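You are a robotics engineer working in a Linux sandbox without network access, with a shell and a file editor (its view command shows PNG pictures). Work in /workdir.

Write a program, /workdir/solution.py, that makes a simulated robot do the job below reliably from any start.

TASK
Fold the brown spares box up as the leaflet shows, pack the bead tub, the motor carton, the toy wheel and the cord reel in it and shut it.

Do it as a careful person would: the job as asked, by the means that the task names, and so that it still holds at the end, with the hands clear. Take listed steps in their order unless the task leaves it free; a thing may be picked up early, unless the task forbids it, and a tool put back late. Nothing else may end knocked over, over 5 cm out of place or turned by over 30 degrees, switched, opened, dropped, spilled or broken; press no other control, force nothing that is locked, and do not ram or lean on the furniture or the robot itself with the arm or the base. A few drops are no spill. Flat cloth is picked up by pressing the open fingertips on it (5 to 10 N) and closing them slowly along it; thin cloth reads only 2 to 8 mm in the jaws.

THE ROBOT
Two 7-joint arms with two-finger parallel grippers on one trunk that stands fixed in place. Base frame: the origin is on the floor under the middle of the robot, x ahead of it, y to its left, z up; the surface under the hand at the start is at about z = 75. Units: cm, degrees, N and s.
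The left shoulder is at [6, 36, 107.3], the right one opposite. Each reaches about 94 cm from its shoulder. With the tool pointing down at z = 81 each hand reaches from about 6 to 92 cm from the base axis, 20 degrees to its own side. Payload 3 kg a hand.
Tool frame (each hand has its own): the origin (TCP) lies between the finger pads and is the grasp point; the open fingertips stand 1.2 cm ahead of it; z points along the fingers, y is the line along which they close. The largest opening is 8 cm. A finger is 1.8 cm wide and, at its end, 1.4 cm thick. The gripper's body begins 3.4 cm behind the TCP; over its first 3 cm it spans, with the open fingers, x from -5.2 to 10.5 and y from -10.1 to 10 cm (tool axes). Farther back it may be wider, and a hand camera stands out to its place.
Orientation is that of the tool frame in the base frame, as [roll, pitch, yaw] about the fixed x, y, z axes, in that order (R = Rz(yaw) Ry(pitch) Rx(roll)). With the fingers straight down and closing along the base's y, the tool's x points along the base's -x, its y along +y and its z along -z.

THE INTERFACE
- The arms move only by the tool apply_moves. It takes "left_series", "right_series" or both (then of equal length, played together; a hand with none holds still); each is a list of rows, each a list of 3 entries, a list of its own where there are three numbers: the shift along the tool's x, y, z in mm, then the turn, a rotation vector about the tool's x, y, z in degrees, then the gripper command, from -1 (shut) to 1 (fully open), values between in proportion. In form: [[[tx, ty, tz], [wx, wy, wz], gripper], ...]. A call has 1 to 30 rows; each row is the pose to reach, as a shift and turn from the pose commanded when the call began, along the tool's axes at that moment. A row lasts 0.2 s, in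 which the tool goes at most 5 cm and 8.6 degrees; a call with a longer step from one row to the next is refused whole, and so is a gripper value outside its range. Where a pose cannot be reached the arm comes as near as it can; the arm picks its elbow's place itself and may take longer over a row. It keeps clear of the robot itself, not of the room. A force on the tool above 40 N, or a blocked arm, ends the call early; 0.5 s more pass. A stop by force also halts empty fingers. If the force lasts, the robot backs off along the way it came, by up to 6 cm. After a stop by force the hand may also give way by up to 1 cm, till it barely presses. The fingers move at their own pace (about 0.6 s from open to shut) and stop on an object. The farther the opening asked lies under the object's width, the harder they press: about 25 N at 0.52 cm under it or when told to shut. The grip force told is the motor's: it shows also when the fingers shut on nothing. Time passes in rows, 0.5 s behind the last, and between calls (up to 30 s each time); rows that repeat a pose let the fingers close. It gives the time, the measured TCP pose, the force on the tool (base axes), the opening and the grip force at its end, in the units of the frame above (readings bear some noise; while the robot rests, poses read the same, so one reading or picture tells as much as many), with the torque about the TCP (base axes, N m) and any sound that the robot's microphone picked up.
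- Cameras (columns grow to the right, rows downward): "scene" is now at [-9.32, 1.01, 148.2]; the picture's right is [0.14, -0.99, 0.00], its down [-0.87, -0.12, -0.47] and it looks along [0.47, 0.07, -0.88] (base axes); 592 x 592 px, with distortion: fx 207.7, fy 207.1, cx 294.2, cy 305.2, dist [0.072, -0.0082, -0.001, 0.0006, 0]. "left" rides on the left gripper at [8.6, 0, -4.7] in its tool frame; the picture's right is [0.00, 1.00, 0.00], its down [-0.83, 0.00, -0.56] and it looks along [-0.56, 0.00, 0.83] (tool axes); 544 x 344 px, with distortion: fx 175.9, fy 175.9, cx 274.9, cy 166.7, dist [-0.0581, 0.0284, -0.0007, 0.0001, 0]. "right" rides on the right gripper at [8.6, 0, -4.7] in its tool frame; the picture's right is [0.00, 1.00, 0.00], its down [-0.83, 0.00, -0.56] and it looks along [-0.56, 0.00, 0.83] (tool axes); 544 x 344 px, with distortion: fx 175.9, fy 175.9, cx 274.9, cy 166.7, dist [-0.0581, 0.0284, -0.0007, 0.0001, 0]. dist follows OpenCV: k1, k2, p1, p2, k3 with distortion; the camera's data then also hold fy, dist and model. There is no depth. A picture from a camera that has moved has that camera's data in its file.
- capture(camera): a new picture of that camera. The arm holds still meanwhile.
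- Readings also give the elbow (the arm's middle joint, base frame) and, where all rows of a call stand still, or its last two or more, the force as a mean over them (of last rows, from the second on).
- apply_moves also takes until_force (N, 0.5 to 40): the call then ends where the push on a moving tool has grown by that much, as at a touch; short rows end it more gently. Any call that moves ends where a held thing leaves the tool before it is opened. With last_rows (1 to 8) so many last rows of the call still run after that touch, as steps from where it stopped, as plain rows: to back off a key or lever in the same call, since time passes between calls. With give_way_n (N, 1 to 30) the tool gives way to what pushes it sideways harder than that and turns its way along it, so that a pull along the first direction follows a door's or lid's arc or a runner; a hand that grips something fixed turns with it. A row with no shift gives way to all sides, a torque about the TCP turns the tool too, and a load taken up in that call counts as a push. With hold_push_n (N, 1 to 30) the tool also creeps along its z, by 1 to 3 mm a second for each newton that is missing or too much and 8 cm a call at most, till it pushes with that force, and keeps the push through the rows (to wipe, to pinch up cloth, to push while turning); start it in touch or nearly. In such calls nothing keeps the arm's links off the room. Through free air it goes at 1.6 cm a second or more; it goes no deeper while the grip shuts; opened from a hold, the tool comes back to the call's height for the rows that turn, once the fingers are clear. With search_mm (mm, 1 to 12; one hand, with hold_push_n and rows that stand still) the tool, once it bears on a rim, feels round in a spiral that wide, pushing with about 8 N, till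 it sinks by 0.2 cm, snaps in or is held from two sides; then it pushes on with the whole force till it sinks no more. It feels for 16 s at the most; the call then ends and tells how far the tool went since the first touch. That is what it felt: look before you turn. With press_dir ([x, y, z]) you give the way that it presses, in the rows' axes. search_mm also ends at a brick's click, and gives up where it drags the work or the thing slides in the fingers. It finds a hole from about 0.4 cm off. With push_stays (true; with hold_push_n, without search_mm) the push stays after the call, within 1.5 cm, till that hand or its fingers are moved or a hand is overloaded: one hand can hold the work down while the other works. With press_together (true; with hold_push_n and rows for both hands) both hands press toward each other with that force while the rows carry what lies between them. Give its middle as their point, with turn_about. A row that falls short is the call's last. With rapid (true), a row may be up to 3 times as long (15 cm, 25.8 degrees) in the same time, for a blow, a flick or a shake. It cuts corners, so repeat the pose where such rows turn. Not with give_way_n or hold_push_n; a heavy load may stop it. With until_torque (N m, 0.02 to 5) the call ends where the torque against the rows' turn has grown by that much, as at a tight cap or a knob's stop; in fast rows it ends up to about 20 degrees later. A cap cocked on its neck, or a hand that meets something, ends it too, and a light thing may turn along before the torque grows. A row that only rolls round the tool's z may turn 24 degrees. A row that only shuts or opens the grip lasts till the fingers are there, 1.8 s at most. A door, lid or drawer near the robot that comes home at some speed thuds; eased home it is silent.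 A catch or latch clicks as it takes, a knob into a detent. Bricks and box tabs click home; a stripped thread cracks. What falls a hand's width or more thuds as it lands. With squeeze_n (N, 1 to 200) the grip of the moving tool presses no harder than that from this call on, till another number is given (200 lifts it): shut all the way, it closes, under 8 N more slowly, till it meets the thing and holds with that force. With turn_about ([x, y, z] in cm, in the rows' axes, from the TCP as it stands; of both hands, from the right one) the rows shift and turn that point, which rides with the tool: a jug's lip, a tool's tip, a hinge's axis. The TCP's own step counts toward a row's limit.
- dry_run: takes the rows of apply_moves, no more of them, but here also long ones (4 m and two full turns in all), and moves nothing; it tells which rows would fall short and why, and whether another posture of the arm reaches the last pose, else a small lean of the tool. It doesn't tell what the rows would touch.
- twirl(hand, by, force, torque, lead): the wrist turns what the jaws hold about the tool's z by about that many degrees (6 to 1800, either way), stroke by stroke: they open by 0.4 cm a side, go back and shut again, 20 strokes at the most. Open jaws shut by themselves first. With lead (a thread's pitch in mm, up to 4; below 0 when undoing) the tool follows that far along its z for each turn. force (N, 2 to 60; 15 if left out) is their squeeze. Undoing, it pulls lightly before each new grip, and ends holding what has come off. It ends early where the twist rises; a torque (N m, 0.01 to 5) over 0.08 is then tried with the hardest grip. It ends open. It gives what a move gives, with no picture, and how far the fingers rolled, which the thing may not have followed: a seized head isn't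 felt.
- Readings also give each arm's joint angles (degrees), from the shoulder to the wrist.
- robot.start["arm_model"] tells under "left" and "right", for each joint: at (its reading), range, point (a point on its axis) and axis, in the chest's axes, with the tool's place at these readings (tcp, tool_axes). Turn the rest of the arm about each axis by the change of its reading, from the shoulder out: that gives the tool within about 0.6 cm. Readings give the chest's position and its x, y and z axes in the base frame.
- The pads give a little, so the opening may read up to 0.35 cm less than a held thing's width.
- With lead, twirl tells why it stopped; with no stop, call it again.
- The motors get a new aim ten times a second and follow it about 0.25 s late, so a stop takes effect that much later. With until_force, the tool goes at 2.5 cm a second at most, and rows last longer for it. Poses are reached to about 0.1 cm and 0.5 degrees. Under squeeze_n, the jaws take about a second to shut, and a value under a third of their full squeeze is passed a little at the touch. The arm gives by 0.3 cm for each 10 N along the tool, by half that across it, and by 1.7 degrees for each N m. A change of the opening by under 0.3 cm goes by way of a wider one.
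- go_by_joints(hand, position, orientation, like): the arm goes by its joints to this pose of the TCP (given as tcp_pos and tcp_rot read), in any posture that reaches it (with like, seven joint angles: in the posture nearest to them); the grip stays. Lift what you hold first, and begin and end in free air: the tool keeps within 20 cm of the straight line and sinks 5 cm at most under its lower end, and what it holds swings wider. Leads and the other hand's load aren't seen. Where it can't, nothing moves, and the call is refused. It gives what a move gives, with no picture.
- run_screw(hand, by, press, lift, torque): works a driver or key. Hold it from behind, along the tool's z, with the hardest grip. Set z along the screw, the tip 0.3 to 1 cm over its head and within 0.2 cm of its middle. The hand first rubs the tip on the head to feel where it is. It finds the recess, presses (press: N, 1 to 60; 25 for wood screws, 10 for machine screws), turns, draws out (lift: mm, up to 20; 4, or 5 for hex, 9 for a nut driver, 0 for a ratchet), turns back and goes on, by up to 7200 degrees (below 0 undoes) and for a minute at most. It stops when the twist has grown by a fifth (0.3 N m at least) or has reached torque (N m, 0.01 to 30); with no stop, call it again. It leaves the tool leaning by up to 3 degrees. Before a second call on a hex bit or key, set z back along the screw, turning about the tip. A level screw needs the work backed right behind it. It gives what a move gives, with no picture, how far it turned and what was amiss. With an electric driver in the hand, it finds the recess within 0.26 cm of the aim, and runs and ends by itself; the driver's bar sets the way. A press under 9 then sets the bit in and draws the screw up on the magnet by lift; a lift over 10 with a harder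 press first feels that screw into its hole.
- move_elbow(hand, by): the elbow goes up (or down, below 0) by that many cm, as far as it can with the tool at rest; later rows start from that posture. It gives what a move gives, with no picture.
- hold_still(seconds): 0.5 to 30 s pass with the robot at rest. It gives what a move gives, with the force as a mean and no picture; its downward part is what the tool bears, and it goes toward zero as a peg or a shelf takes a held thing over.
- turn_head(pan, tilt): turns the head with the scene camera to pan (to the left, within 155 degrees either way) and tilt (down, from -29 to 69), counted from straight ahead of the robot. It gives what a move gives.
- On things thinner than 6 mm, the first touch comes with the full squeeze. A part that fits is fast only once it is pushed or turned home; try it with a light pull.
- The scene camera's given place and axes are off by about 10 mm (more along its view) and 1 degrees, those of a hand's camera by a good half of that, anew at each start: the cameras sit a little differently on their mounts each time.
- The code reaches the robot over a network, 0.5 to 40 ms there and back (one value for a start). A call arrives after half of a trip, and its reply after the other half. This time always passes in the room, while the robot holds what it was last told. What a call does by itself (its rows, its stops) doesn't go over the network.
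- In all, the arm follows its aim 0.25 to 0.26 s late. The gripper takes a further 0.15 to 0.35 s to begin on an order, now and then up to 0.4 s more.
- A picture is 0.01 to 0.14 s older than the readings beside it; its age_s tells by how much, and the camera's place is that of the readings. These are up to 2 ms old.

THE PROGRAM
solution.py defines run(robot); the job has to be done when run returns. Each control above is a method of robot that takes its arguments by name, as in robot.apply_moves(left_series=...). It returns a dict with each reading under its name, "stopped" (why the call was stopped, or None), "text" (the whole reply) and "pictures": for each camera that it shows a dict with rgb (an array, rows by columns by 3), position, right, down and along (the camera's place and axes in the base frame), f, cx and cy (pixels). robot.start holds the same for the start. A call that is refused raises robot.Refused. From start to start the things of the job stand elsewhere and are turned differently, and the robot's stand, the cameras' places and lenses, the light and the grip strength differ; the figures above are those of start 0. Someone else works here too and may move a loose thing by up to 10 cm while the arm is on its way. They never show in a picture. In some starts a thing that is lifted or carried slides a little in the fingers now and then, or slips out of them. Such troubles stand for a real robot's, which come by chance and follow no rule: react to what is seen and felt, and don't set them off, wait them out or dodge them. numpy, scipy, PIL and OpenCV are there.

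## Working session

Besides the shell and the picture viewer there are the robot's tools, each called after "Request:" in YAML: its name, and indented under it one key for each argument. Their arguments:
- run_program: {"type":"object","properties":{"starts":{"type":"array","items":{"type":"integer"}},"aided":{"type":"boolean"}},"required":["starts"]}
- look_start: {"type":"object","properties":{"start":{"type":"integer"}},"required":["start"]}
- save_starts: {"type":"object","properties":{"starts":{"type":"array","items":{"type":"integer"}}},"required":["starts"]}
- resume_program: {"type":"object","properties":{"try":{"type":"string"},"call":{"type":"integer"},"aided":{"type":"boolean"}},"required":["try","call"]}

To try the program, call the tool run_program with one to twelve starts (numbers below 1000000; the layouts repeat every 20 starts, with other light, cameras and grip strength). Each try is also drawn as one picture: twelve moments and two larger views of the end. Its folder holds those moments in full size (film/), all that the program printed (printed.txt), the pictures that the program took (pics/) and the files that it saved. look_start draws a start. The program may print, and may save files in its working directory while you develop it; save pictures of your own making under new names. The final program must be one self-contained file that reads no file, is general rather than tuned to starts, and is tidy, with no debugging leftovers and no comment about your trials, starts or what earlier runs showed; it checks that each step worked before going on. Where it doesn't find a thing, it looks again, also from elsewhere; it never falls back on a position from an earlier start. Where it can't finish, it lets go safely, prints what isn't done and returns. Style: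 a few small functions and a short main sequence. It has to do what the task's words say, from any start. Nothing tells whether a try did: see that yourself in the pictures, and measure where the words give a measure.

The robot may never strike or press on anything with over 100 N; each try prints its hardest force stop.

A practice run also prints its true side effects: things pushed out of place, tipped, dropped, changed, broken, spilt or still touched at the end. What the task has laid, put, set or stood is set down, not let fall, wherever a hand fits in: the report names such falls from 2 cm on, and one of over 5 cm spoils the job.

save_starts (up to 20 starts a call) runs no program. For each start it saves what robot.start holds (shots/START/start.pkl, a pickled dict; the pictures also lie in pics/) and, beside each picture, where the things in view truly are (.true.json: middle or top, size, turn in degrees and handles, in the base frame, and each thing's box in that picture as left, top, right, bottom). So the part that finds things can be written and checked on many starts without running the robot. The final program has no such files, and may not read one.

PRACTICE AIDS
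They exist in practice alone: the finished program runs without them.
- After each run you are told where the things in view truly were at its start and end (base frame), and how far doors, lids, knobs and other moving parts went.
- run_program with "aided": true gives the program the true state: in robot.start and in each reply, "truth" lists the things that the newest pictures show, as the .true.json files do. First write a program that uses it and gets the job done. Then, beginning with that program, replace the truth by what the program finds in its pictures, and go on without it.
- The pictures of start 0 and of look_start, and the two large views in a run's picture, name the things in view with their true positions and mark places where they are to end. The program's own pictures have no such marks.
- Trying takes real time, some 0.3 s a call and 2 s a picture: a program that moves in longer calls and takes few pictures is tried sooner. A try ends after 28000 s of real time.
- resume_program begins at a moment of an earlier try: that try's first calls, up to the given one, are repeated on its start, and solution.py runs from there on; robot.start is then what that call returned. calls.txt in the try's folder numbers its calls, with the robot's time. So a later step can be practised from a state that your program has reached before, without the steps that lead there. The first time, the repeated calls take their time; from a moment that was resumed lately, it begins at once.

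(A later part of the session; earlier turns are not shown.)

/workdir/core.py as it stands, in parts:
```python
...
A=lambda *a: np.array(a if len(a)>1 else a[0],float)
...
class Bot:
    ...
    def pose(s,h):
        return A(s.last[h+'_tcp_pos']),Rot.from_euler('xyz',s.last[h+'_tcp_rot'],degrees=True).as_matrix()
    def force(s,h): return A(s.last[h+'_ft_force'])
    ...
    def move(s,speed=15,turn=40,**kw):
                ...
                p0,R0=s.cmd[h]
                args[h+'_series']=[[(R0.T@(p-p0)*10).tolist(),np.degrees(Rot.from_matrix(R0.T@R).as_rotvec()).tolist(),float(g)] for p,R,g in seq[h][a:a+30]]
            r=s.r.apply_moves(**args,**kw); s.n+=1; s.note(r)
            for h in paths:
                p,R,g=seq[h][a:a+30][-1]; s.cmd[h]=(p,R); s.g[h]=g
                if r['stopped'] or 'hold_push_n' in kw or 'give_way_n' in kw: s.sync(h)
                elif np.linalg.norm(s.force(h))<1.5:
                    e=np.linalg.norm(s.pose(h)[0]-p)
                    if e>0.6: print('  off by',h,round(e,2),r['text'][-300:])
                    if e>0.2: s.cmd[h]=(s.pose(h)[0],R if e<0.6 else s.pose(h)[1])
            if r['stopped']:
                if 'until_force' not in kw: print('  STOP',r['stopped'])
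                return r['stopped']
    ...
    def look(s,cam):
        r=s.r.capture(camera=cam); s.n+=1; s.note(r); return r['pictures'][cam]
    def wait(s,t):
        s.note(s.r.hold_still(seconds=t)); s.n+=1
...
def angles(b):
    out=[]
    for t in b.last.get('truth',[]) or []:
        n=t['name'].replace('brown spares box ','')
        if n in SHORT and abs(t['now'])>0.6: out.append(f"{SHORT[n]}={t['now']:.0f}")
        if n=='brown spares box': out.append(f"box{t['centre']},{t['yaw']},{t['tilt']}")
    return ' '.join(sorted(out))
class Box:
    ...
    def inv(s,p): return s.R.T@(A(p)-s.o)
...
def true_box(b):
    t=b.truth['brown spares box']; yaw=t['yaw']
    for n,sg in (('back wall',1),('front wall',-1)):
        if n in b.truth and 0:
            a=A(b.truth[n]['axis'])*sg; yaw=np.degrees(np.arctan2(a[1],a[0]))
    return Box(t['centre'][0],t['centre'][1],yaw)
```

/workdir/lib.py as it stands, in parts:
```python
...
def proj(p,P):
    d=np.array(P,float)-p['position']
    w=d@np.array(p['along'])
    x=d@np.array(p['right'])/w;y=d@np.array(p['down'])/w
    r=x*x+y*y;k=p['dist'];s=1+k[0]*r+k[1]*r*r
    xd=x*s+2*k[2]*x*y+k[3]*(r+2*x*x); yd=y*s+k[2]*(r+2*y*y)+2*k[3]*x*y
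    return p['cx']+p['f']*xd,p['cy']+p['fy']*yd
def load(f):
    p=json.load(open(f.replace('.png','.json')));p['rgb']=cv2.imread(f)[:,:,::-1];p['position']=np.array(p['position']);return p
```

```bash
cd /workdir; grep -E '^[0-9]+ |STOP|^None' runs/011_start12/printed.txt | head -14; grep -B3 -A22 -m1 'off by' runs/011_start12/printed.txt | cut -c1-200| head -12;  ls runs/011_start12/pics; cat > show.py <<'E'
import sys,cv2,glob,numpy as np,json
# show.py run [ids...] : mosaic of program pictures
d=glob.glob(f'/workdir/runs/{sys.argv[1]}*')[0]
fs=sorted(glob.glob(d+'/pics/*.png'))[3:]
a=sys.argv[2:]
if a and a[0] in('scene','left','right'): fs=[f for f in fs if a[0] in f.split('/')[-1]]; a=a[1:]
if a: fs=eval(f'fs[{a[0]}]')
ims=[]
for f in fs:
    im=cv2.imread(f)
    if 'scene' in f:
        from lib import *
        p=load(f); u,v=proj(p,(52,0,80)); w=int(p['f']*0.42); h=int(w*344/544)
        im=cv2.resize(cv2.getRectSubPix(im,(2*w,2*h),(float(u),float(v))),(544,344),interpolation=cv2.INTER_CUBIC)
    else: im=im[::-1,::-1].copy()
    im=np.clip(im*1.25,0,255).astype('u1')
    cv2.putText(im,f.split('/')[-1][:-4],(3,14),0,0.5,(0,255,255),1); ims.append(im)
n=3 if len(ims)>4 else 2
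while len(ims)%n: ims.append(ims[0]*0)
out=np.vstack([np.hstack(ims[i:i+n]) for i in range(0,len(ims),n)])
if n==2: out=cv2.resize(out,None,fx=1.4,fy=1.4,interpolation=cv2.INTER_CUBIC)
cv2.imwrite('/workdir/v/a.png',out)
E
python3 show.py 011
```

```text
None
4 held p [-7.    0.76  1.5 ] F [ 4.96  5.68 20.96] box[49.7, 8.3, 75.1],175.0,0 9.7
5 hover p [15.12 -0.01  1.24] F [-0.13  0.03 -0.08] box[49.7, 8.3, 75.1],175.0,0 10.8
6 press p [14.78 -0.09  1.24] F [ 3.92 -1.06  3.49] box[49.8, 8.3, 75.1],175.0,0 12.9
7 lift p [13.99 -0.08  2.65] F [ 0.06 -0.13  0.07] RS=1 box[49.8, 8.3, 75.1],175.0,0 14.7
8 hover p [15.08  0.06  1.29] F [ 0.06 -0.13  0.07] RS=1 box[49.8, 8.3, 75.1],175.0,0 16.6
9 press p [14.54  0.01  1.24] F [ 6.87 -0.01  0.91] box[50.0, 8.3, 75.1],175.0,0 18.7
10 lift p [14.35  0.    2.62] F [ 8.12 -0.77 -2.09] RS=14 box[50.0, 8.3, 75.1],175.0,0 20.5
12 13 p [13.67 -0.15  3.07] F [22.25 -1.37  3.14] RS=18 box[50.5, 8.3, 75.1],175.0,0 22.1
13 12 p [11.78 -0.    3.18] F [-0.03 -0.01 -0.31] RS=2 box[50.5, 8.3, 75.1],175.0,0 23.4
14 11 p [11.77 -0.    3.19] F [-0.03 -0.01 -0.31] RS=2 box[50.5, 8.3, 75.1],175.0,0 24.1
16 11 p [11.78 -0.    3.18] F [-0.03 -0.01 -0.31] RS=2 box[50.5, 8.3, 75.1],175.0,0 24.9
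17 15 p [15.07 -0.11  4.65] F [ 0.09  0.21 -0.07] RS=2 box[50.5, 8.3, 75.1],175.0,0 26.7
18 9.7 p [11.97  0.    4.72] F [ 0.09  0.21 -0.07] RS=2 box[50.5, 8.3, 75.1],174.0,0 28.0
10 lift p [14.35  0.    2.62] F [ 8.12 -0.77 -2.09] RS=14 box[50.0, 8.3, 75.1],175.0,0 20.5
12 13 p [13.67 -0.15  3.07] F [22.25 -1.37  3.14] RS=18 box[50.5, 8.3, 75.1],175.0,0 22.1
13 12 p [11.78 -0.    3.18] F [-0.03 -0.01 -0.31] RS=2 box[50.5, 8.3, 75.1],175.0,0 23.4
  off by left 1.11 _joint angles: [14.7, 51.2, 28.0, 96.0, -34.6, 41.0, -114.6]
right_elbow: [32.95, -24.6, 121.41]
left joints allow a turn about the tool's z of: [20.0, 0.0]
chest position: [-0.04, -0.01, 107.3]
chest axes: [[1.0, 0.0, 0.0003], [0.0, 1.0, 0.0001], [-0.0003, -0.0001, 1.0]]
head pan, tilt: [9.2, 56.8]
14 11 p [11.77 -0.    3.19] F [-0.03 -0.01 -0.31] RS=2 box[50.5, 8.3, 75.1],175.0,0 24.1
  off by left 1.62 _joint angles: [14.7, 51.2, 28.0, 96.0, -34.6, 41.0, -114.6]
right_elbow: [32.95, -24.6, 121.41]
000_left.json
000_left.png
000_right.json
000_right.png
000_scene.json
000_scene.png
004_left.json
004_left.png
014_left.json
014_left.png
019_left.json
019_left.png
032_left.json
032_left.png
```

View /workdir/v/a.png

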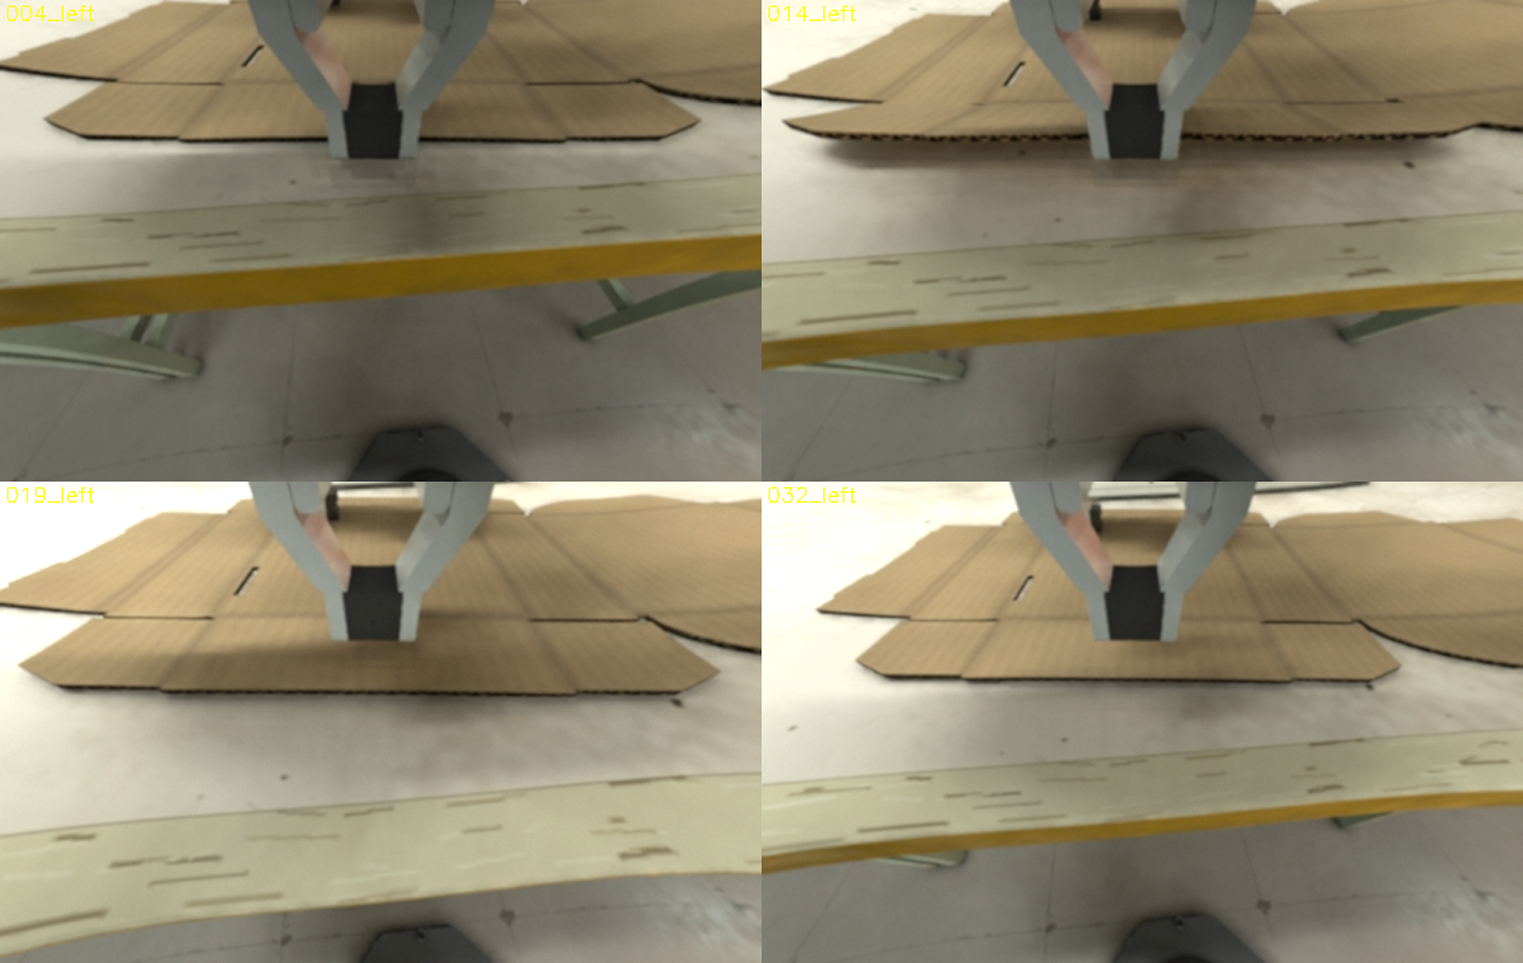

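```bash
cd /workdir; sed -i "s/print('  off by',h,round(e,2),r\['text'\]\[-300:\])/print('  off by',h,round(e,2))/" core.py
cat > e2.py <<'E'
UP=A(0,0,1)
def run(robot):
    b=Bot(robot); B=true_box(b); h='left'
    n=A(1,0,0); cam=A(0,-1,0); o=A(8.65,0,0)
    def tool(phi):
        c,s=np.cos(np.radians(phi)),np.sin(np.radians(phi))
        e=n*c+UP*s; z=n*s-UP*c
        return e,z,B.tool(z,cam)
    def rep(tag):
        p,R=b.pose(h); p=B.inv(p); R=B.R.T@R; w=b.last[h+'_width']; e=R[:,1]*np.sign(R[:,1]@n)
        ti=p+1.2*R[:,2]-e*w/2-o; to=p+1.2*R[:,2]+e*w/2-o
        print(b.n,tag,'in',A(ti@n,ti[2]),'out',A(to@n,to[2]),'phi %.1f'%np.degrees(np.arcsin(e[2])),'w',w,'gf',b.last[h+'_gripper_force'],'F',B.R.T@b.force(h),angles(b),b.last['t'])
    def stand(d,phi,w,N,lift=0):
        e,z,R=tool(phi)
        heel=o+n*(d-1.4)+UP*(.3+lift)
        p=heel+e*(1.4+w/2)-1.2*z-UP*.03*N
        R=tool(phi+1.7*N*(w/2+1)/100)[2]
        return B.p(p),R
    d=-2.2
    b.move(right=[(A(45,-40,105),)],left=[stand(d,0,8,0,15)])
    b.move(left=[stand(d,-1,8,0,0.4)]);b.look(h); rep('above')
    b.move(left=[stand(d,-1.2,8,18),(None,),(None,)],speed=1); rep('press')
    b.move(left=[(*stand(d,-1.2,7.4,18),-1)]+[(None,)]*5,speed=1,squeeze_n=12); rep('squeeze')
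    b.look(h)
    for phi in [8,16,24]:
        w=b.last[h+'_width']
        b.move(left=[stand(d,phi-4,w-.05,18),stand(d,phi,w-.1,18),(None,)],turn=15); rep(phi)
    b.look(h)
    b.move(left=[(*stand(d,24,8,8),1)]+[(None,)]*3); rep('open')
    b.move(left=[stand(d,12,8,15),stand(d,0,8,15)],turn=25); rep('down')
    b.move(left=[(*stand(d,0,7.2,15),-1)]+[(None,)]*5,speed=1,squeeze_n=12); rep('squeeze')
    for phi in [8,16,24]:
        w=b.last[h+'_width']
        b.move(left=[stand(d,phi-4,w-.2,15),stand(d,phi,w-.4,15),(None,)],turn=15); rep(phi)
    b.look(h)
    b.move(left=[(*stand(d,24,8,8),1)]+[(None,)]*3); rep('open')
    def grasp(th,r=3.0):
        e,z,R=tool(th-90)
        return B.p(o+UP*.15-z*r),R
    b.move(left=[stand(d,10,8,0,2),grasp(70,4.5),grasp(65,3.6)],turn=25); rep('straddle')
    b.move(left=[(None,None,-1)]+[(None,)]*6,squeeze_n=200); rep('pinch')
    b.look(h)
    for th in [78,90,100,108]:
        b.move(left=[grasp(th,3.6),(None,)],turn=20); rep(th)
    b.move(left=[(None,None,0)]+[(None,)]*3); rep('open')
    b.look(h)
    b.move(left=[grasp(95,4.5),grasp(90,10)]); rep('up')
    b.wait(10); rep('later')
E
cat core.py e2.py > solution.py
```

```text
(no output)
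```

Request:
run_program:
  starts: [10]
  aided: true

```text
start 10: the program ran to its end; ended at 48 s after 29 calls; force stops 0; side effects: none; picture: runs/012_start10/film.png
truly, at the start (base frame, cm): brown spares box middle [58.1, 2.8, 75.1], turned -171.0 degrees; bead tub middle [45.7, 29.4, 76.3], turned 27.0 degrees; brown spares box inside top [58.1, 2.7, 75.3], turned -171.0 degrees; motor carton middle [57.0, 36.4, 76.3], turned 45.0 degrees; toy wheel middle [44.3, -29.3, 76.0], turned -90.0 degrees; cord reel middle [62.5, -39.3, 76.3], turned -102.0 degrees; brown spares box inner wall middle [55.5, 19.4, 75.1], turned to -0.0 degrees (shut 90.0, open 0.0); brown spares box wall top middle [56.0, 16.5, 75.1], turned to -0.0 degrees (shut 90.0, open 0.0); brown spares box right lid wing middle [51.2, -20.0, 75.1], turned to 0.0 degrees (shut 90.0, open 0.0); brown spares box front wall middle [56.4, 13.5, 75.1], turned to -0.0 degrees (shut 90.0, open 0.0); brown spares box lid flap middle [62.8, -27.8, 75.1], turned to 0.0 degrees (shut 90.0, open 0.0); brown spares box right front ear middle [45.3, 11.7, 75.1], turned to -0.0 degrees (shut 90.0, open 0.0); brown spares box lid middle [61.3, -18.1, 75.1], turned to 0.0 degrees (shut 90.0, open 0.0); brown spares box left front ear middle [67.6, 15.2, 75.1], turned to -0.0 degrees (shut 90.0, open 0.0); brown spares box right back ear middle [48.6, -9.5, 75.1], turned to 0.0 degrees (shut 90.0, open 0.0); brown spares box back wall middle [59.7, -7.9, 75.1], turned to -0.0 degrees (shut 90.0, open 0.0)
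truly, at the end (base frame, cm): brown spares box middle [58.5, 2.6, 75.2], turned -171.0 degrees; bead tub middle [45.7, 29.4, 76.3], turned 27.0 degrees; brown spares box inside top [58.5, 2.4, 75.3], turned -171.0 degrees; motor carton middle [57.0, 36.4, 76.3], turned 45.0 degrees; toy wheel middle [44.3, -29.3, 76.0], turned -90.0 degrees; cord reel middle [62.5, -39.3, 76.3], turned -102.0 degrees; brown spares box right side middle [47.3, 0.9, 75.2], turned to 0.4 degrees (shut 90.0, open 0.0); brown spares box right front ear middle [45.7, 11.6, 75.2], turned to 0.0 degrees (shut 90.0, open 0.0); brown spares box right back ear middle [48.9, -9.7, 75.2], turned to 0.3 degrees (shut 90.0, open 0.0); brown spares box front wall middle [56.9, 13.3, 75.2], turned to 0.0 degrees (shut 90.0, open 0.0); brown spares box back wall middle [60.1, -8.1, 75.2], turned to -0.0 degrees (shut 90.0, open 0.0); brown spares box wall top middle [56.4, 16.3, 75.2], turned to 0.0 degrees (shut 90.0, open 0.0); brown spares box inner wall middle [56.0, 19.2, 75.2], turned to 0.0 degrees (shut 90.0, open 0.0); brown spares box left side middle [69.7, 4.3, 75.2], turned to 0.1 degrees (shut 90.0, open 0.0); brown spares box right lid wing middle [51.5, -20.1, 75.2], turned to 0.1 degrees (shut 90.0, open 0.0); brown spares box left front ear middle [68.0, 14.9, 75.2], turned to 0.0 degrees (shut 90.0, open 0.0)
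truly, parts that move: brown spares box inner wall turns from 90 (shut) to 0 (open) degrees: -0 at the start, -0 to -0 on the way, 0 at the end; brown spares box wall top turns from 90 (shut) to 0 (open) degrees: -0 at the start, -0 to -0 on the way, 0 at the end; brown spares box right lid wing turns from 90 (shut) to 0 (open) degrees: 0 at the start, 0 to 0.1 on the way, 0.1 at the end; brown spares box front wall turns from 90 (shut) to 0 (open) degrees: -0 at the start, -0 to -0 on the way, 0 at the end; brown spares box lid flap turns from 90 (shut) to 0 (open) degrees: 0 at the start, 0 to 0 on the way, 0 at the end; brown spares box right front ear turns from 90 (shut) to 0 (open) degrees: -0 at the start, -0 to -0 on the way, 0 at the end; brown spares box lid turns from 90 (shut) to 0 (open) degrees: 0 at the start, 0 to 0 on the way, 0 at the end; brown spares box left front ear turns from 90 (shut) to 0 (open) degrees: -0 at the start, -0 to 0.1 on the way, 0 at the end
[-2.38  0.3 ] out [5.57 0.2 ] phi -0.7 w 7.96 gf 0.0 F [ 1.22 -0.6  10.3 ] box[58.1, 2.8, 75.1],-171.0,0 6.2
5 squeeze in [-2.32  0.3 ] out [5.23 0.22] phi -0.6 w 7.55 gf 10.4 F [ 3.89 -1.63 12.7 ] box[58.1, 2.8, 75.1],-171.0,0 8.1
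7 8 in [-1.4   0.51] out [3.73 1.3 ] phi 8.8 w 5.19 gf 0.6 F [-2.41 -0.53  4.5 ] box[57.3, 2.7, 75.1],-171.0,0 9.7
8 16 in [-0.58  0.73] out [0.8  1.15] phi 17.0 w 1.44 gf 0.0 F [ 0.07 -0.82  0.2 ] box[57.0, 2.7, 75.1],-170.0,0 11.2
9 24 in [-1.85  0.83] out [-1.85  0.83] phi 24.4 w 0.0 gf 18.0 F [ 1.35 -1.73  4.  ] box[57.5, 2.7, 75.1],-171.0,0 12.7
11 open in [-2.34  0.88] out [4.85 4.18] phi 24.7 w 7.91 gf 0.1 F [1.58 0.36 3.5 ] box[57.6, 2.7, 75.1],-171.0,0 14.2
12 down in [-2.44  0.33] out [5.54 0.43] phi 0.7 w 7.98 gf 0.7 F [-0.43 -0.13  9.2 ] box[57.9, 2.7, 75.1],-171.0,0 15.9
13 squeeze in [-0.53  0.32] out [2.59 0.36] phi 0.6 w 3.12 gf 0.9 F [-2.92 -1.16  7.2 ] box[56.2, 2.5, 75.1],-170.0,0 18.3
14 8 in [-1.04  0.48] out [-1.04  0.48] phi 8.6 w 0.0 gf 0.0 F [ 2.74 -1.24  6.  ] box[56.7, 2.5, 75.1],-170.0,0 19.8
15 16 in [-2.5   0.57] out [-2.5   0.57] phi 16.1 w 0.0 gf 0.3 F [ 3.36  1.39 11.  ] box[58.0, 2.6, 75.1],-171.0,0 21.3
16 24 in [-2.65  0.79] out [-2.65  0.79] phi 24.2 w 0.0 gf 0.0 F [3.7  0.33 9.  ] box[58.1, 2.6, 75.1],-171.0,0 22.8
18 open in [-2.46  0.85] out [4.76 4.11] phi 24.3 w 7.92 gf 0.0 F [1.67 0.34 5.1 ] box[58.4, 2.6, 75.1],-171.0,0 24.4
19 straddle in [-2.73  4.04] out [4.51 0.66] phi -25.0 w 7.99 gf 0.0 F [ 0.11  0.69 -0.5 ] box[58.5, 2.6, 75.2],-171.0,0 26.9
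20 pinch in [0.86 2.35] out [0.87 2.35] phi -25.0 w 0.01 gf 18.5 F [ 0.09 -0.72  0.  ] box[58.5, 2.6, 75.2],-171.0,0 29.4
22 78 in [0.38 2.5 ] out [0.39 2.49] phi -11.9 w 0.01 gf 17.9 F [-0.52 -0.73 -0.1 ] box[58.5, 2.6, 75.2],-171.0,0 30.9
23 90 in [0.01 2.62] out [0.02 2.62] phi 0.2 w 0.01 gf 18.2 F [ 0.43 -0.47  0.3 ] box[58.5, 2.6, 75.2],-171.0,0 32.2
24 100 in [-0.4   2.63] out [-0.39  2.63] phi 9.8 w 0.01 gf 18.3 F [ 0.66 -0.31  0.9 ] box[58.5, 2.6, 75.2],-171.0,0 33.6
25 108 in [-0.8   2.54] out [-0.79  2.54] phi 17.7 w 0.01 gf 17.7 F [ 0.02  0.1  -0.8 ] box[58.5, 2.6, 75.2],-171.0,0 34.7
26 open in [-2.69  1.9 ] out [1.13 3.16] phi 18.2 w 4.02 gf 0.0 F [0.69 0.5  0.3 ] box[58.5, 2.6, 75.2],-171.0,0 36.4
28 up in [-2.07  8.97] out [1.95 8.97] phi -0.0 w 4.02 gf 0.1 F [0.37 0.45 0.5 ] box[58.5, 2.6, 75.2],-171.0,0 37.7
29 later in [-2.05  8.97] out [1.97 8.97] phi 0.1 w 4.02 gf 0.0 F [0.16 0.38 0.2 ] box[58.5, 2.6, 75.2],-171.0,0 48.2
```

```bash
cd /workdir; python3 - <<'E'
s=open('e2.py').read()
a=s.index("    b.move(left=[stand(d,-1,8,0,0.4)])"); z=s.index("    def grasp")
s=s[:a]+"""    G=lambda w: w/4-1
    b.move(left=[stand(d,-2.5,8,0,0.4)]);b.look(h); rep('above')
    b.move(left=[(None,)]*9,hold_push_n=20); rep('press')
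    b.move(left=[(None,None,G(6.3))]+[(None,)]*5,speed=1,squeeze_n=14); rep('squeeze')
    for phi in [4,12,24]:
        w=b.last[h+'_width']
        b.move(left=[stand(d,phi,w-.05,28),(None,)],turn=15); rep(phi)
    b.look(h)
    b.move(left=[(*stand(d,24,8,12),1)]+[(None,)]*3); rep('open')
    if b.truth['right side']['now']<5: return
    b.move(left=[stand(d,12,8,15),stand(d,0,8,25)],turn=25); rep('down')
    b.move(left=[(*stand(d,0,7.2,25),G(4.5))]+[(None,)]*5,speed=1,squeeze_n=12); rep('squeeze')
    for phi in [8,16,24]:
        w=b.last[h+'_width']
        b.move(left=[stand(d,phi-4,w-.2,25),stand(d,phi,w-.4,25),(None,)],turn=15); rep(phi)
    b.look(h)
    b.move(left=[(*stand(d,24,8,8),1)]+[(None,)]*3); rep('open')
"""+s[z:]
s=s.replace("grasp(70,4.5),grasp(65,3.6)","grasp(75,3),grasp(65,2.6)")
open('e2.py','w').write(s)
E
cat core.py e2.py > solution.py
```

```text
(no output)
```

Request:
run_program:
  starts: [10]
  aided: true

```text
start 10: the program ran to its end; ended at 19 s after 10 calls; force stops 0; side effects: spares is still touched; picture: runs/013_start10/film.png
truly, at the start (base frame, cm): brown spares box middle [58.1, 2.8, 75.1], turned -171.0 degrees; bead tub middle [45.7, 29.4, 76.3], turned 27.0 degrees; brown spares box inside top [58.1, 2.7, 75.3], turned -171.0 degrees; motor carton middle [57.0, 36.4, 76.3], turned 45.0 degrees; toy wheel middle [44.3, -29.3, 76.0], turned -90.0 degrees; cord reel middle [62.5, -39.3, 76.3], turned -102.0 degrees; brown spares box inner wall middle [55.5, 19.4, 75.1], turned to -0.0 degrees (shut 90.0, open 0.0); brown spares box wall top middle [56.0, 16.5, 75.1], turned to -0.0 degrees (shut 90.0, open 0.0); brown spares box right lid wing middle [51.2, -20.0, 75.1], turned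 to 0.0 degrees (shut 90.0, open 0.0); brown spares box front wall middle [56.4, 13.5, 75.1], turned to -0.0 degrees (shut 90.0, open 0.0); brown spares box lid flap middle [62.8, -27.8, 75.1], turned to 0.0 degrees (shut 90.0, open 0.0); brown spares box right front ear middle [45.3, 11.7, 75.1], turned to -0.0 degrees (shut 90.0, open 0.0); brown spares box lid middle [61.3, -18.1, 75.1], turned to 0.0 degrees (shut 90.0, open 0.0); brown spares box left front ear middle [67.6, 15.2, 75.1], turned to -0.0 degrees (shut 90.0, open 0.0); brown spares box right back ear middle [48.6, -9.5, 75.1], turned to 0.0 degrees (shut 90.0, open 0.0); brown spares box back wall middle [59.7, -7.9, 75.1], turned to -0.0 degrees (shut 90.0, open 0.0)
truly, at the end (base frame, cm): brown spares box middle [58.9, 3.1, 75.1], turned -171.0 degrees; bead tub middle [45.7, 29.4, 76.3], turned 27.0 degrees; brown spares box inside top [59.0, 2.9, 75.3], turned -171.0 degrees; motor carton middle [57.0, 36.4, 76.3], turned 45.0 degrees; toy wheel middle [44.3, -29.3, 76.0], turned -90.0 degrees; cord reel middle [62.5, -39.3, 76.3], turned -102.0 degrees; brown spares box right side middle [47.8, 1.2, 75.2], turned to 0.2 degrees (shut 90.0, open 0.0); brown spares box right back ear middle [49.5, -9.4, 75.2], turned to 0.3 degrees (shut 90.0, open 0.0); brown spares box right front ear middle [46.0, 11.8, 75.2], turned to 0.0 degrees (shut 90.0, open 0.0); brown spares box back wall middle [60.7, -7.6, 75.1], turned to 0.0 degrees (shut 90.0, open 0.0); brown spares box front wall middle [57.1, 13.8, 75.2], turned to 0.0 degrees (shut 90.0, open 0.0); brown spares box wall top middle [56.7, 16.7, 75.2], turned to 0.0 degrees (shut 90.0, open 0.0); brown spares box inner wall middle [56.2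, 19.6, 75.2], turned to 0.0 degrees (shut 90.0, open 0.0); brown spares box right lid wing middle [52.4, -19.8, 75.2], turned to 0.0 degrees (shut 90.0, open 0.0); brown spares box left side middle [70.1, 5.0, 75.2], turned to 0.1 degrees (shut 90.0, open 0.0); brown spares box lid middle [62.4, -17.7, 75.2], turned to -0.0 degrees (shut 90.0, open 0.0)
truly, parts that move: brown spares box inner wall turns from 90 (shut) to 0 (open) degrees: -0 at the start, -0 to -0 on the way, 0 at the end; brown spares box wall top turns from 90 (shut) to 0 (open) degrees: -0 at the start, -0 to -0 on the way, 0 at the end; brown spares box right lid wing turns from 90 (shut) to 0 (open) degrees: 0 at the start, 0 to 0 on the way, 0 at the end; brown spares box front wall turns from 90 (shut) to 0 (open) degrees: -0 at the start, -0 to 0.1 on the way, 0 at the end; brown spares box lid flap turns from 90 (shut) to 0 (open) degrees: 0 at the start, 0 to 0 on the way, 0 at the end; brown spares box right front ear turns from 90 (shut) to 0 (open) degrees: -0 at the start, -0 to -0 on the way, 0 at the end; brown spares box lid turns from 90 (shut) to 0 (open) degrees: 0 at the start, -0.1 to 0 on the way, -0 at the end; brown spares box left front ear turns from 90 (shut) to 0 (open) degrees: -0 at the start, -0 to -0 on the way, -0 at the end
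3 above in [-2.25  0.51] out [5.72 0.19] phi -2.3 w 7.98 gf 0.1 F [-0.05 -0.3   1.2 ] box[58.1, 2.8, 75.1],-171.0,0 4.2
4 press in [-2.31  0.31] out [5.67 0.07] phi -1.7 w 7.98 gf 0.0 F [ 2.48 -6.06 19.3 ] box[58.1, 2.8, 75.1],-171.0,0 6.6
5 squeeze in [-1.36  0.31] out [5.41 0.09] phi -1.9 w 6.77 gf 10.8 F [11.71 -7.22 20.7 ] box[57.9, 2.7, 75.1],-171.0,0 13.1
6 4 in [-1.9   0.32] out [4.54 0.74] phi 3.7 w 6.46 gf 3.0 F [ 7.36  0.45 19.9 ] RS=7 box[58.8, 2.8, 75.1],-171.0,0 14.4
7 12 in [-2.05  0.39] out [3.93 1.6 ] phi 11.4 w 6.1 gf 0.1 F [ 5.11  2.23 18.9 ] box[58.9, 2.8, 75.1],-171.0,0 15.7
8 24 in [-2.18  0.68] out [3.32 3.12] phi 23.9 w 6.02 gf 0.1 F [ 6.43  0.3  17.5 ] box[59.0, 2.8, 75.1],-171.0,0 17.2
10 open in [-2.14  0.8 ] out [5.05 3.92] phi 23.4 w 7.84 gf 0.0 F [ 3.83 -0.1   8.6 ] box[58.9, 3.1, 75.1],-171.0,0 18.6
```

```bash
cd /workdir; python3 - <<'E'
s=open('e2.py').read()
a=s.index("    b.move(left=[stand(d,-2.5,8,0,0.4)])"); z=s.index("    def grasp")
s=s[:a]+"""    def inner():
        p,R=b.pose(h); p=B.inv(p); R=B.R.T@R; w=b.last[h+'_width']; e=R[:,1]*np.sign(R[:,1]@n)
        return (p+1.2*R[:,2]-e*w/2-o)@n,w
    d=-2.4
    b.move(left=[stand(d,-2.5,8,0,0.4)]);b.look(h); rep('above')
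    b.move(left=[stand(d,-3.3,8,26),(None,)],speed=1); rep('press')
    b.move(left=[(None,None,-1)],squeeze_n=11); rep('squeeze')
    d,w=inner()
    for phi,dw in [(6,.05),(14,.2),(24,.5)]:
        b.move(left=[stand(d,phi,w-dw,28)],turn=20); rep(phi)
    b.look(h)
    b.move(left=[(*stand(d,24,8,12),1)]); rep('open')
    if b.truth['right side']['now']<5: return
    B=true_box(b); d=-2.4
    b.move(left=[stand(d,12,8,0,.2),stand(d,0,8,0,.2),stand(d,0,8,25)],turn=25); rep('down')
    b.move(left=[(None,None,-1)],squeeze_n=11); rep('squeeze')
    d,w=inner()
    for phi,dw in [(8,.3),(16,.7),(24,1.2)]:
        b.move(left=[stand(d,phi,w-dw,25)],turn=20); rep(phi)
    b.look(h)
    b.move(left=[(*stand(d,24,8,8),1)]); rep('open')
    B=true_box(b); d=-2.4
"""+s[z:]
open('e2.py','w').write(s)
E
cat core.py e2.py > solution.py
```

```text
(no output)
```

Request:
run_program:
  starts: [10]
  aided: true

```text
start 10: the program ran to its end; ended at 17 s after 10 calls; force stops 0; side effects: spares is still touched; picture: runs/014_start10/film.png
truly, at the start (base frame, cm): brown spares box middle [58.1, 2.8, 75.1], turned -171.0 degrees; bead tub middle [45.7, 29.4, 76.3], turned 27.0 degrees; brown spares box inside top [58.1, 2.7, 75.3], turned -171.0 degrees; motor carton middle [57.0, 36.4, 76.3], turned 45.0 degrees; toy wheel middle [44.3, -29.3, 76.0], turned -90.0 degrees; cord reel middle [62.5, -39.3, 76.3], turned -102.0 degrees; brown spares box inner wall middle [55.5, 19.4, 75.1], turned to -0.0 degrees (shut 90.0, open 0.0); brown spares box wall top middle [56.0, 16.5, 75.1], turned to -0.0 degrees (shut 90.0, open 0.0); brown spares box right lid wing middle [51.2, -20.0, 75.1], turned to 0.0 degrees (shut 90.0, open 0.0);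 brown spares box front wall middle [56.4, 13.5, 75.1], turned to -0.0 degrees (shut 90.0, open 0.0); brown spares box lid flap middle [62.8, -27.8, 75.1], turned to 0.0 degrees (shut 90.0, open 0.0); brown spares box right front ear middle [45.3, 11.7, 75.1], turned to -0.0 degrees (shut 90.0, open 0.0); brown spares box lid middle [61.3, -18.1, 75.1], turned to 0.0 degrees (shut 90.0, open 0.0); brown spares box left front ear middle [67.6, 15.2, 75.1], turned to -0.0 degrees (shut 90.0, open 0.0); brown spares box right back ear middle [48.6, -9.5, 75.1], turned to 0.0 degrees (shut 90.0, open 0.0); brown spares box back wall middle [59.7, -7.9, 75.1], turned to -0.0 degrees (shut 90.0, open 0.0)
truly, at the end (base frame, cm): brown spares box middle [58.1, 2.7, 75.1], turned -172.0 degrees; bead tub middle [45.7, 29.4, 76.3], turned 27.0 degrees; brown spares box inside top [58.2, 2.5, 75.3], turned -172.0 degrees; motor carton middle [57.0, 36.4, 76.3], turned 45.0 degrees; toy wheel middle [44.3, -29.3, 76.0], turned -90.0 degrees; cord reel middle [62.5, -39.3, 76.3], turned -102.0 degrees; brown spares box right side middle [46.9, 1.0, 75.2], turned to 0.2 degrees (shut 90.0, open 0.0); brown spares box right back ear middle [48.5, -9.6, 75.2], turned to 0.4 degrees (shut 90.0, open 0.0); brown spares box right front ear middle [45.4, 11.7, 75.2], turned to 0.1 degrees (shut 90.0, open 0.0); brown spares box back wall middle [59.7, -8.0, 75.1], turned to 0.0 degrees (shut 90.0, open 0.0); brown spares box front wall middle [56.5, 13.4, 75.2], turned to 0.0 degrees (shut 90.0, open 0.0); brown spares box wall top middle [56.1, 16.3, 75.2], turned to -0.0 degrees (shut 90.0, open 0.0); brown spares box inner wall middle [55.7, 19.3, 75.2], turned to 0.0 degrees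 (shut 90.0, open 0.0); brown spares box left side middle [69.3, 4.3, 75.2], turned to 0.1 degrees (shut 90.0, open 0.0); brown spares box right lid wing middle [51.2, -20.1, 75.2], turned to 0.0 degrees (shut 90.0, open 0.0); brown spares box lid middle [61.2, -18.2, 75.2], turned to -0.0 degrees (shut 90.0, open 0.0)
truly, parts that move: brown spares box inner wall turns from 90 (shut) to 0 (open) degrees: -0 at the start, -0 to -0 on the way, 0 at the end; brown spares box wall top turns from 90 (shut) to 0 (open) degrees: -0 at the start, -0 to -0 on the way, -0 at the end; brown spares box right lid wing turns from 90 (shut) to 0 (open) degrees: 0 at the start, 0 to 0 on the way, 0 at the end; brown spares box front wall turns from 90 (shut) to 0 (open) degrees: -0 at the start, -0 to -0 on the way, 0 at the end; brown spares box lid flap turns from 90 (shut) to 0 (open) degrees: 0 at the start, 0 to 0 on the way, 0 at the end; brown spares box right front ear turns from 90 (shut) to 0 (open) degrees: -0 at the start, -0 to 0.1 on the way, 0.1 at the end; brown spares box lid turns from 90 (shut) to 0 (open) degrees: 0 at the start, -0.1 to 0 on the way, -0 at the end; brown spares box left front ear turns from 90 (shut) to 0 (open) degrees: -0 at the start, -0 to -0 on the way, 0 at the end
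3 above in [-2.41  0.54] out [5.57 0.2 ] phi -2.4 w 7.98 gf 0.1 F [ 0.05 -0.31  1.1 ] box[58.1, 2.8, 75.1],-171.0,0 4.2
4 press in [-2.56  0.29] out [5.38 0.07] phi -1.6 w 7.95 gf 0.2 F [ 3.56 -5.02 24.4 ] box[58.1, 2.8, 75.1],-171.0,0 6.4
5 squeeze in [-2.47  0.3 ] out [5.3  0.07] phi -1.7 w 7.77 gf 11.4 F [ 3.35 -5.09 25.  ] box[58.1, 2.8, 75.1],-171.0,0 11.9
6 6 in [-2.55  0.33] out [5.04 1.16] phi 6.2 w 7.64 gf 9.4 F [ 8.16 -2.81 20.2 ] RS=12 box[58.2, 2.7, 75.1],-171.0,0 13.0
7 14 in [-1.98  0.58] out [3.17 1.95] phi 14.9 w 5.33 gf 0.1 F [-5.67 -0.01 12.6 ] box[57.7, 2.7, 75.1],-171.0,0 14.7
8 24 in [-0.88  0.92] out [1.9  2.25] phi 25.6 w 3.08 gf 0.0 F [-0.84 -0.17  4.6 ] box[56.6, 2.7, 75.1],-170.0,0 15.8
10 open in [-2.55  0.8 ] out [4.59 4.03] phi 24.3 w 7.84 gf 0.1 F [ 3.37 -0.43 10.4 ] box[58.1, 2.7, 75.1],-172.0,0 17.1
```

```bash
cd /workdir; python3 - <<'E'
s=open('core.py').read()
s=s.replace("{t['now']:.0f}","{t['now']:.1f}")
open('core.py','w').write(s)
s=open('e2.py').read()
a=s.index("    d=-2.2");
s=s[:a]+"""    def inner():
        p,R=b.pose(h); p=B.inv(p); R=B.R.T@R; w=b.last[h+'_width']; e=R[:,1]*np.sign(R[:,1]@n)
        return (p+1.2*R[:,2]-e*w/2-o)@n,w
    def grasp(th,r=3.0):
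        e,z,R=tool(th-90)
        return B.p(o+UP*.15-z*r),R
    b.move(right=[(A(45,-40,105),)],left=[stand(-14,0,8,0,15)])
    b.move(left=[stand(-14,0,8,0,.4)]);b.look(h); rep('above')
    b.move(left=[stand(-14,0,8,0,-.3)],speed=1); rep('press')
    b.move(left=[stand(-3,0,8,0,-.3)],speed=6); rep('drag')
    b.move(left=[stand(-3,0,8,0,2)],speed=6); rep('up')
    B=true_box(b); d=-2.2
    b.move(left=[stand(d,-10,8,0,1)]); b.look(h)
    b.move(left=[stand(d,-10,8,20)],speed=2); rep('press')
    for top in [4,10,16,24]:
        b.move(left=[(None,None,-1)],squeeze_n=10); rep('squeeze')
        d,w=inner()
        b.move(left=[stand(d,top,w-top/60,25)],turn=20); rep(top)
        b.move(left=[(None,None,1)]); rep('open')
        B=true_box(b); d=-2.2
        b.move(left=[stand(d,-6,8,20)],turn=25); rep('back')
    b.look(h)
    b.move(left=[stand(d,-6,8,0,1),grasp(65,2.6)],turn=25); rep('straddle')
    b.move(left=[(None,None,-1)],squeeze_n=200); rep('pinch')
    b.look(h)
    b.move(left=[(None,None,0)]); rep('open')
    b.move(left=[grasp(70,3.6)]);
    for th in [90,110,125]:
        b.move(left=[(None,None,-1)]); 
        b.move(left=[grasp(th-10,3.6),grasp(th,3.6),(None,),(None,)],turn=20); rep(th); print(b.last['left_wrist_torque'])
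        b.move(left=[(None,None,0.5)]); rep('open')
        b.move(left=[grasp(th-20,3.6)],turn=30); rep('back')
    b.look(h)
    b.move(left=[grasp(95,4.5),grasp(90,10)]); rep('up')
    b.wait(10); rep('later')
"""
open('e2.py','w').write(s)
E
cat core.py e2.py > solution.py
```

```text
(no output)
```

Request:
run_program:
  starts: [13]
  aided: true

```text
start 13: the program ran to its end; ended at 89 s after 46 calls; force stops 9, the hardest at 54 N; side effects: none; picture: runs/015_start13/film.png
truly, at the start (base frame, cm): brown spares box middle [64.6, 3.9, 75.1], turned -164.0 degrees; bead tub middle [60.3, 41.7, 76.3], turned 115.0 degrees; brown spares box inside top [64.7, 3.7, 75.3], turned -164.0 degrees; motor carton middle [68.7, 37.8, 76.3], turned 131.0 degrees; toy wheel middle [70.2, -40.2, 76.0], turned 99.0 degrees; cord reel middle [52.7, -32.7, 76.3], turned 135.0 degrees; brown spares box right lid wing middle [60.5, -19.5, 75.1], turned to 0.0 degrees (shut 90.0, open 0.0); brown spares box lid middle [70.3, -16.5, 75.1], turned to 0.0 degrees (shut 90.0, open 0.0); brown spares box right back ear middle [56.6, -9.5, 75.1], turned to 0.0 degrees (shut 90.0, open 0.0); brown spares box back wall middle [67.5, -6.6, 75.1], turned to -0.0 degrees (shut 90.0, open 0.0); brown spares box lid flap middle [72.9, -26.0, 75.1], turned to 0.0 degrees (shut 90.0, open 0.0); brown spares box left lid wing middle [80.2, -14.1, 75.1], turned to 0.0 degrees (shut 90.0, open 0.0); brown spares box right side middle [53.7, 0.9, 75.1], turned to -0.0 degrees (shut 90.0, open 0.0); brown spares box left back ear middle [78.4, -3.5, 75.1], turned to 0.0 degrees (shut 90.0, open 0.0); brown spares box inner wall middle [60.1, 20.0, 75.1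], turned to -0.0 degrees (shut 90.0, open 0.0); brown spares box right front ear middle [50.8, 11.2, 75.1], turned to -0.0 degrees (shut 90.0, open 0.0)
truly, at the end (base frame, cm): brown spares box middle [81.7, 5.1, 75.1], turned -177.0 degrees; bead tub middle [60.3, 41.7, 76.3], turned 115.0 degrees; brown spares box inside top [81.7, 5.0, 75.3], turned -177.0 degrees; motor carton middle [68.7, 37.8, 76.3], turned 131.0 degrees; toy wheel middle [70.2, -40.2, 76.0], turned 99.0 degrees; cord reel middle [52.7, -32.7, 76.3], turned 135.0 degrees; brown spares box right side middle [70.4, 4.6, 75.2], turned to 0.4 degrees (shut 90.0, open 0.0); brown spares box right back ear middle [70.9, -6.2, 75.2], turned to 1.0 degrees (shut 90.0, open 0.0); brown spares box right front ear middle [69.8, 15.3, 75.2], turned to 0.7 degrees (shut 90.0, open 0.0); brown spares box back wall middle [82.2, -5.7, 75.1], turned to -0.0 degrees (shut 90.0, open 0.0); brown spares box front wall middle [81.1, 16.0, 75.2], turned to 0.1 degrees (shut 90.0, open 0.0); brown spares box wall top middle [81.0, 18.9, 75.2], turned to 0.0 degrees (shut 90.0, open 0.0); brown spares box right lid wing middle [72.5, -16.8, 75.2], turned to 0.1 degrees (shut 90.0, open 0.0); brown spares box inner wall middle [80.8, 21.9, 75.2], turned to 0.0 degrees (shut 90.0, open 0.0); brown spares box left side middle [93.0, 5.7, 75.2], turned to 0.0 degrees (shut 90.0, open 0.0); brown spares box lid middle [82.7, -16.0, 75.1], turned to -0.0 degrees (shut 90.0, open 0.0)
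truly, parts that move: brown spares box right lid wing turns from 90 (shut) to 0 (open) degrees: 0 at the start, 0 to 0.1 on the way, 0.1 at the end; brown spares box lid turns from 90 (shut) to 0 (open) degrees: 0 at the start, 0 to 0 on the way, -0 at the end; brown spares box right back ear turns from 90 (shut) to 0 (open) degrees: 0 at the start, 0 to 1.2 on the way, 1 at the end; brown spares box back wall turns from 90 (shut) to 0 (open) degrees: -0 at the start, -0 to -0 on the way, -0 at the end; brown spares box lid flap turns from 90 (shut) to 0 (open) degrees: 0 at the start, 0 to 0 on the way, 0 at the end; brown spares box left lid wing turns from 90 (shut) to 0 (open) degrees: 0 at the start, 0 to 0 on the way, 0 at the end; brown spares box right side turns from 90 (shut) to 0 (open) degrees: -0 at the start, -0.2 to 0.4 on the way, 0.4 at the end; brown spares box left back ear turns from 90 (shut) to 0 (open) degrees: 0 at the start, 0 to 0.1 on the way, 0.1 at the end
1 RFE=0.7 box[77.6, 5.1, 75.2],-171.0,0 51.5
  STOP stopped in row 6 (left hand): the force on the tool passed its limit at 46 N (the readings are from after the stop); the commanded pose is now the measured one
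25 back in [2.87 0.21] out [10.34  0.88] phi 5.1 w 7.5 gf 0.0 F [ 4.74 -2.67  1.1 ] RBE=1.0 RFE=0.7 box[81.6, 5.1, 75.2],-176.0,0 53.2
  STOP stopped in row 3 (left hand): the force on the tool passed its limit at 44 N (the readings are from after the stop); the commanded pose is now the measured one
27 straddle in [2.8  0.09] out [10.01  0.43] phi 2.7 w 7.22 gf 0.1 F [ 7.74 -5.48  4.4 ] RBE=1.0 RFE=0.7 box[81.7, 5.2, 75.2],-177.0,0 54.3
28 pinch in [6.18 0.17] out [6.18 0.17] phi 2.6 w 0.0 gf 29.6 F [-0.04  0.41 -0.3 ] RBE=1.0 RFE=0.7 box[81.7, 5.2, 75.2],-177.0,0 55.4
30 open in [4.19 0.09] out [8.17 0.27] phi 2.6 w 3.99 gf 0.0 F [ 0.17 -0.23  0.  ] RBE=1.0 RFE=0.7 box[81.7, 5.2, 75.2],-177.0,0 56.6
33 90 in [-0.15  2.61] out [-0.13  2.61] phi -0.0 w 0.02 gf 30.9 F [ 0.13 -0.43  0.1 ] RBE=1.0 RFE=0.7 box[81.7, 5.2, 75.2],-177.0,0 61.0
[0.0, 0.01, 0.03]
34 open in [-3.12  2.61] out [2.85 2.61] phi -0.0 w 5.97 gf 0.0 F [ 0.07 -0.21 -1.1 ] RBE=1.0 RFE=0.7 box[81.7, 5.2, 75.2],-177.0,0 62.1
35 back in [-2.16  3.55] out [3.46 1.53] phi -19.7 w 5.97 gf 0.1 F [-0.62 -0.1  -0.8 ] RBE=1.0 RFE=0.7 box[81.7, 5.2, 75.2],-177.0,0 63.4
37 110 in [-0.75  2.28] out [-0.75  2.28] phi 20.2 w 0.0 gf 27.5 F [-0.56  0.29 -0.4 ] RBE=1.0 RFE=0.7 box[81.7, 5.2, 75.2],-177.0,0 68.1
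[-0.02, 0.01, 0.01]
38 open in [-3.56  1.25] out [2.08 3.32] phi 20.2 w 6.01 gf 0.0 F [-0.44 -0.23 -0.2 ] RBE=1.0 RFE=0.7 box[81.7, 5.2, 75.2],-177.0,0 69.4
39 back in [-2.99  2.52] out [3.02 2.54] phi 0.1 w 6.01 gf 0.1 F [-0.36  0.26  0.2 ] RBE=1.0 RFE=0.7 box[81.7, 5.2, 75.2],-177.0,0 70.7
  off by left 0.64
41 125 in [-0.91  2.21] out [-0.91  2.21] phi 26.5 w 0.0 gf 28.7 F [ 0.47 -0.88 -0.7 ] RBE=1.0 RFE=0.7 box[81.7, 5.2, 75.2],-177.0,0 74.6
[0.02, 0.01, 0.02]
42 open in [-3.67  0.96] out [1.74 3.65] phi 26.4 w 6.03 gf 0.1 F [0.34 0.25 1.6 ] RBE=1.0 RFE=0.7 box[81.7, 5.2, 75.1],-177.0,0 75.9
43 back in [-3.5   1.68] out [2.35 3.27] phi 15.2 w 6.06 gf 0.1 F [0.32 1.37 0.2 ] RBE=1.0 RFE=0.7 box[81.7, 5.1, 75.1],-177.0,0 77.2
45 up in [-3.02  8.85] out [3.04 8.87] phi 0.2 w 6.06 gf 0.0 F [-0.11 -0.08  0.2 ] RBE=1.0 RFE=0.7 box[81.7, 5.1, 75.1],-177.0,0 78.7
46 later in [-3.    8.84] out [3.06 8.88] phi 0.3 w 6.06 gf 0.2 F [-0.49  0.08  0.1 ] RBE=1.0 RFE=0.7 box[81.7, 5.1, 75.1],-177.0,0 89.2
```

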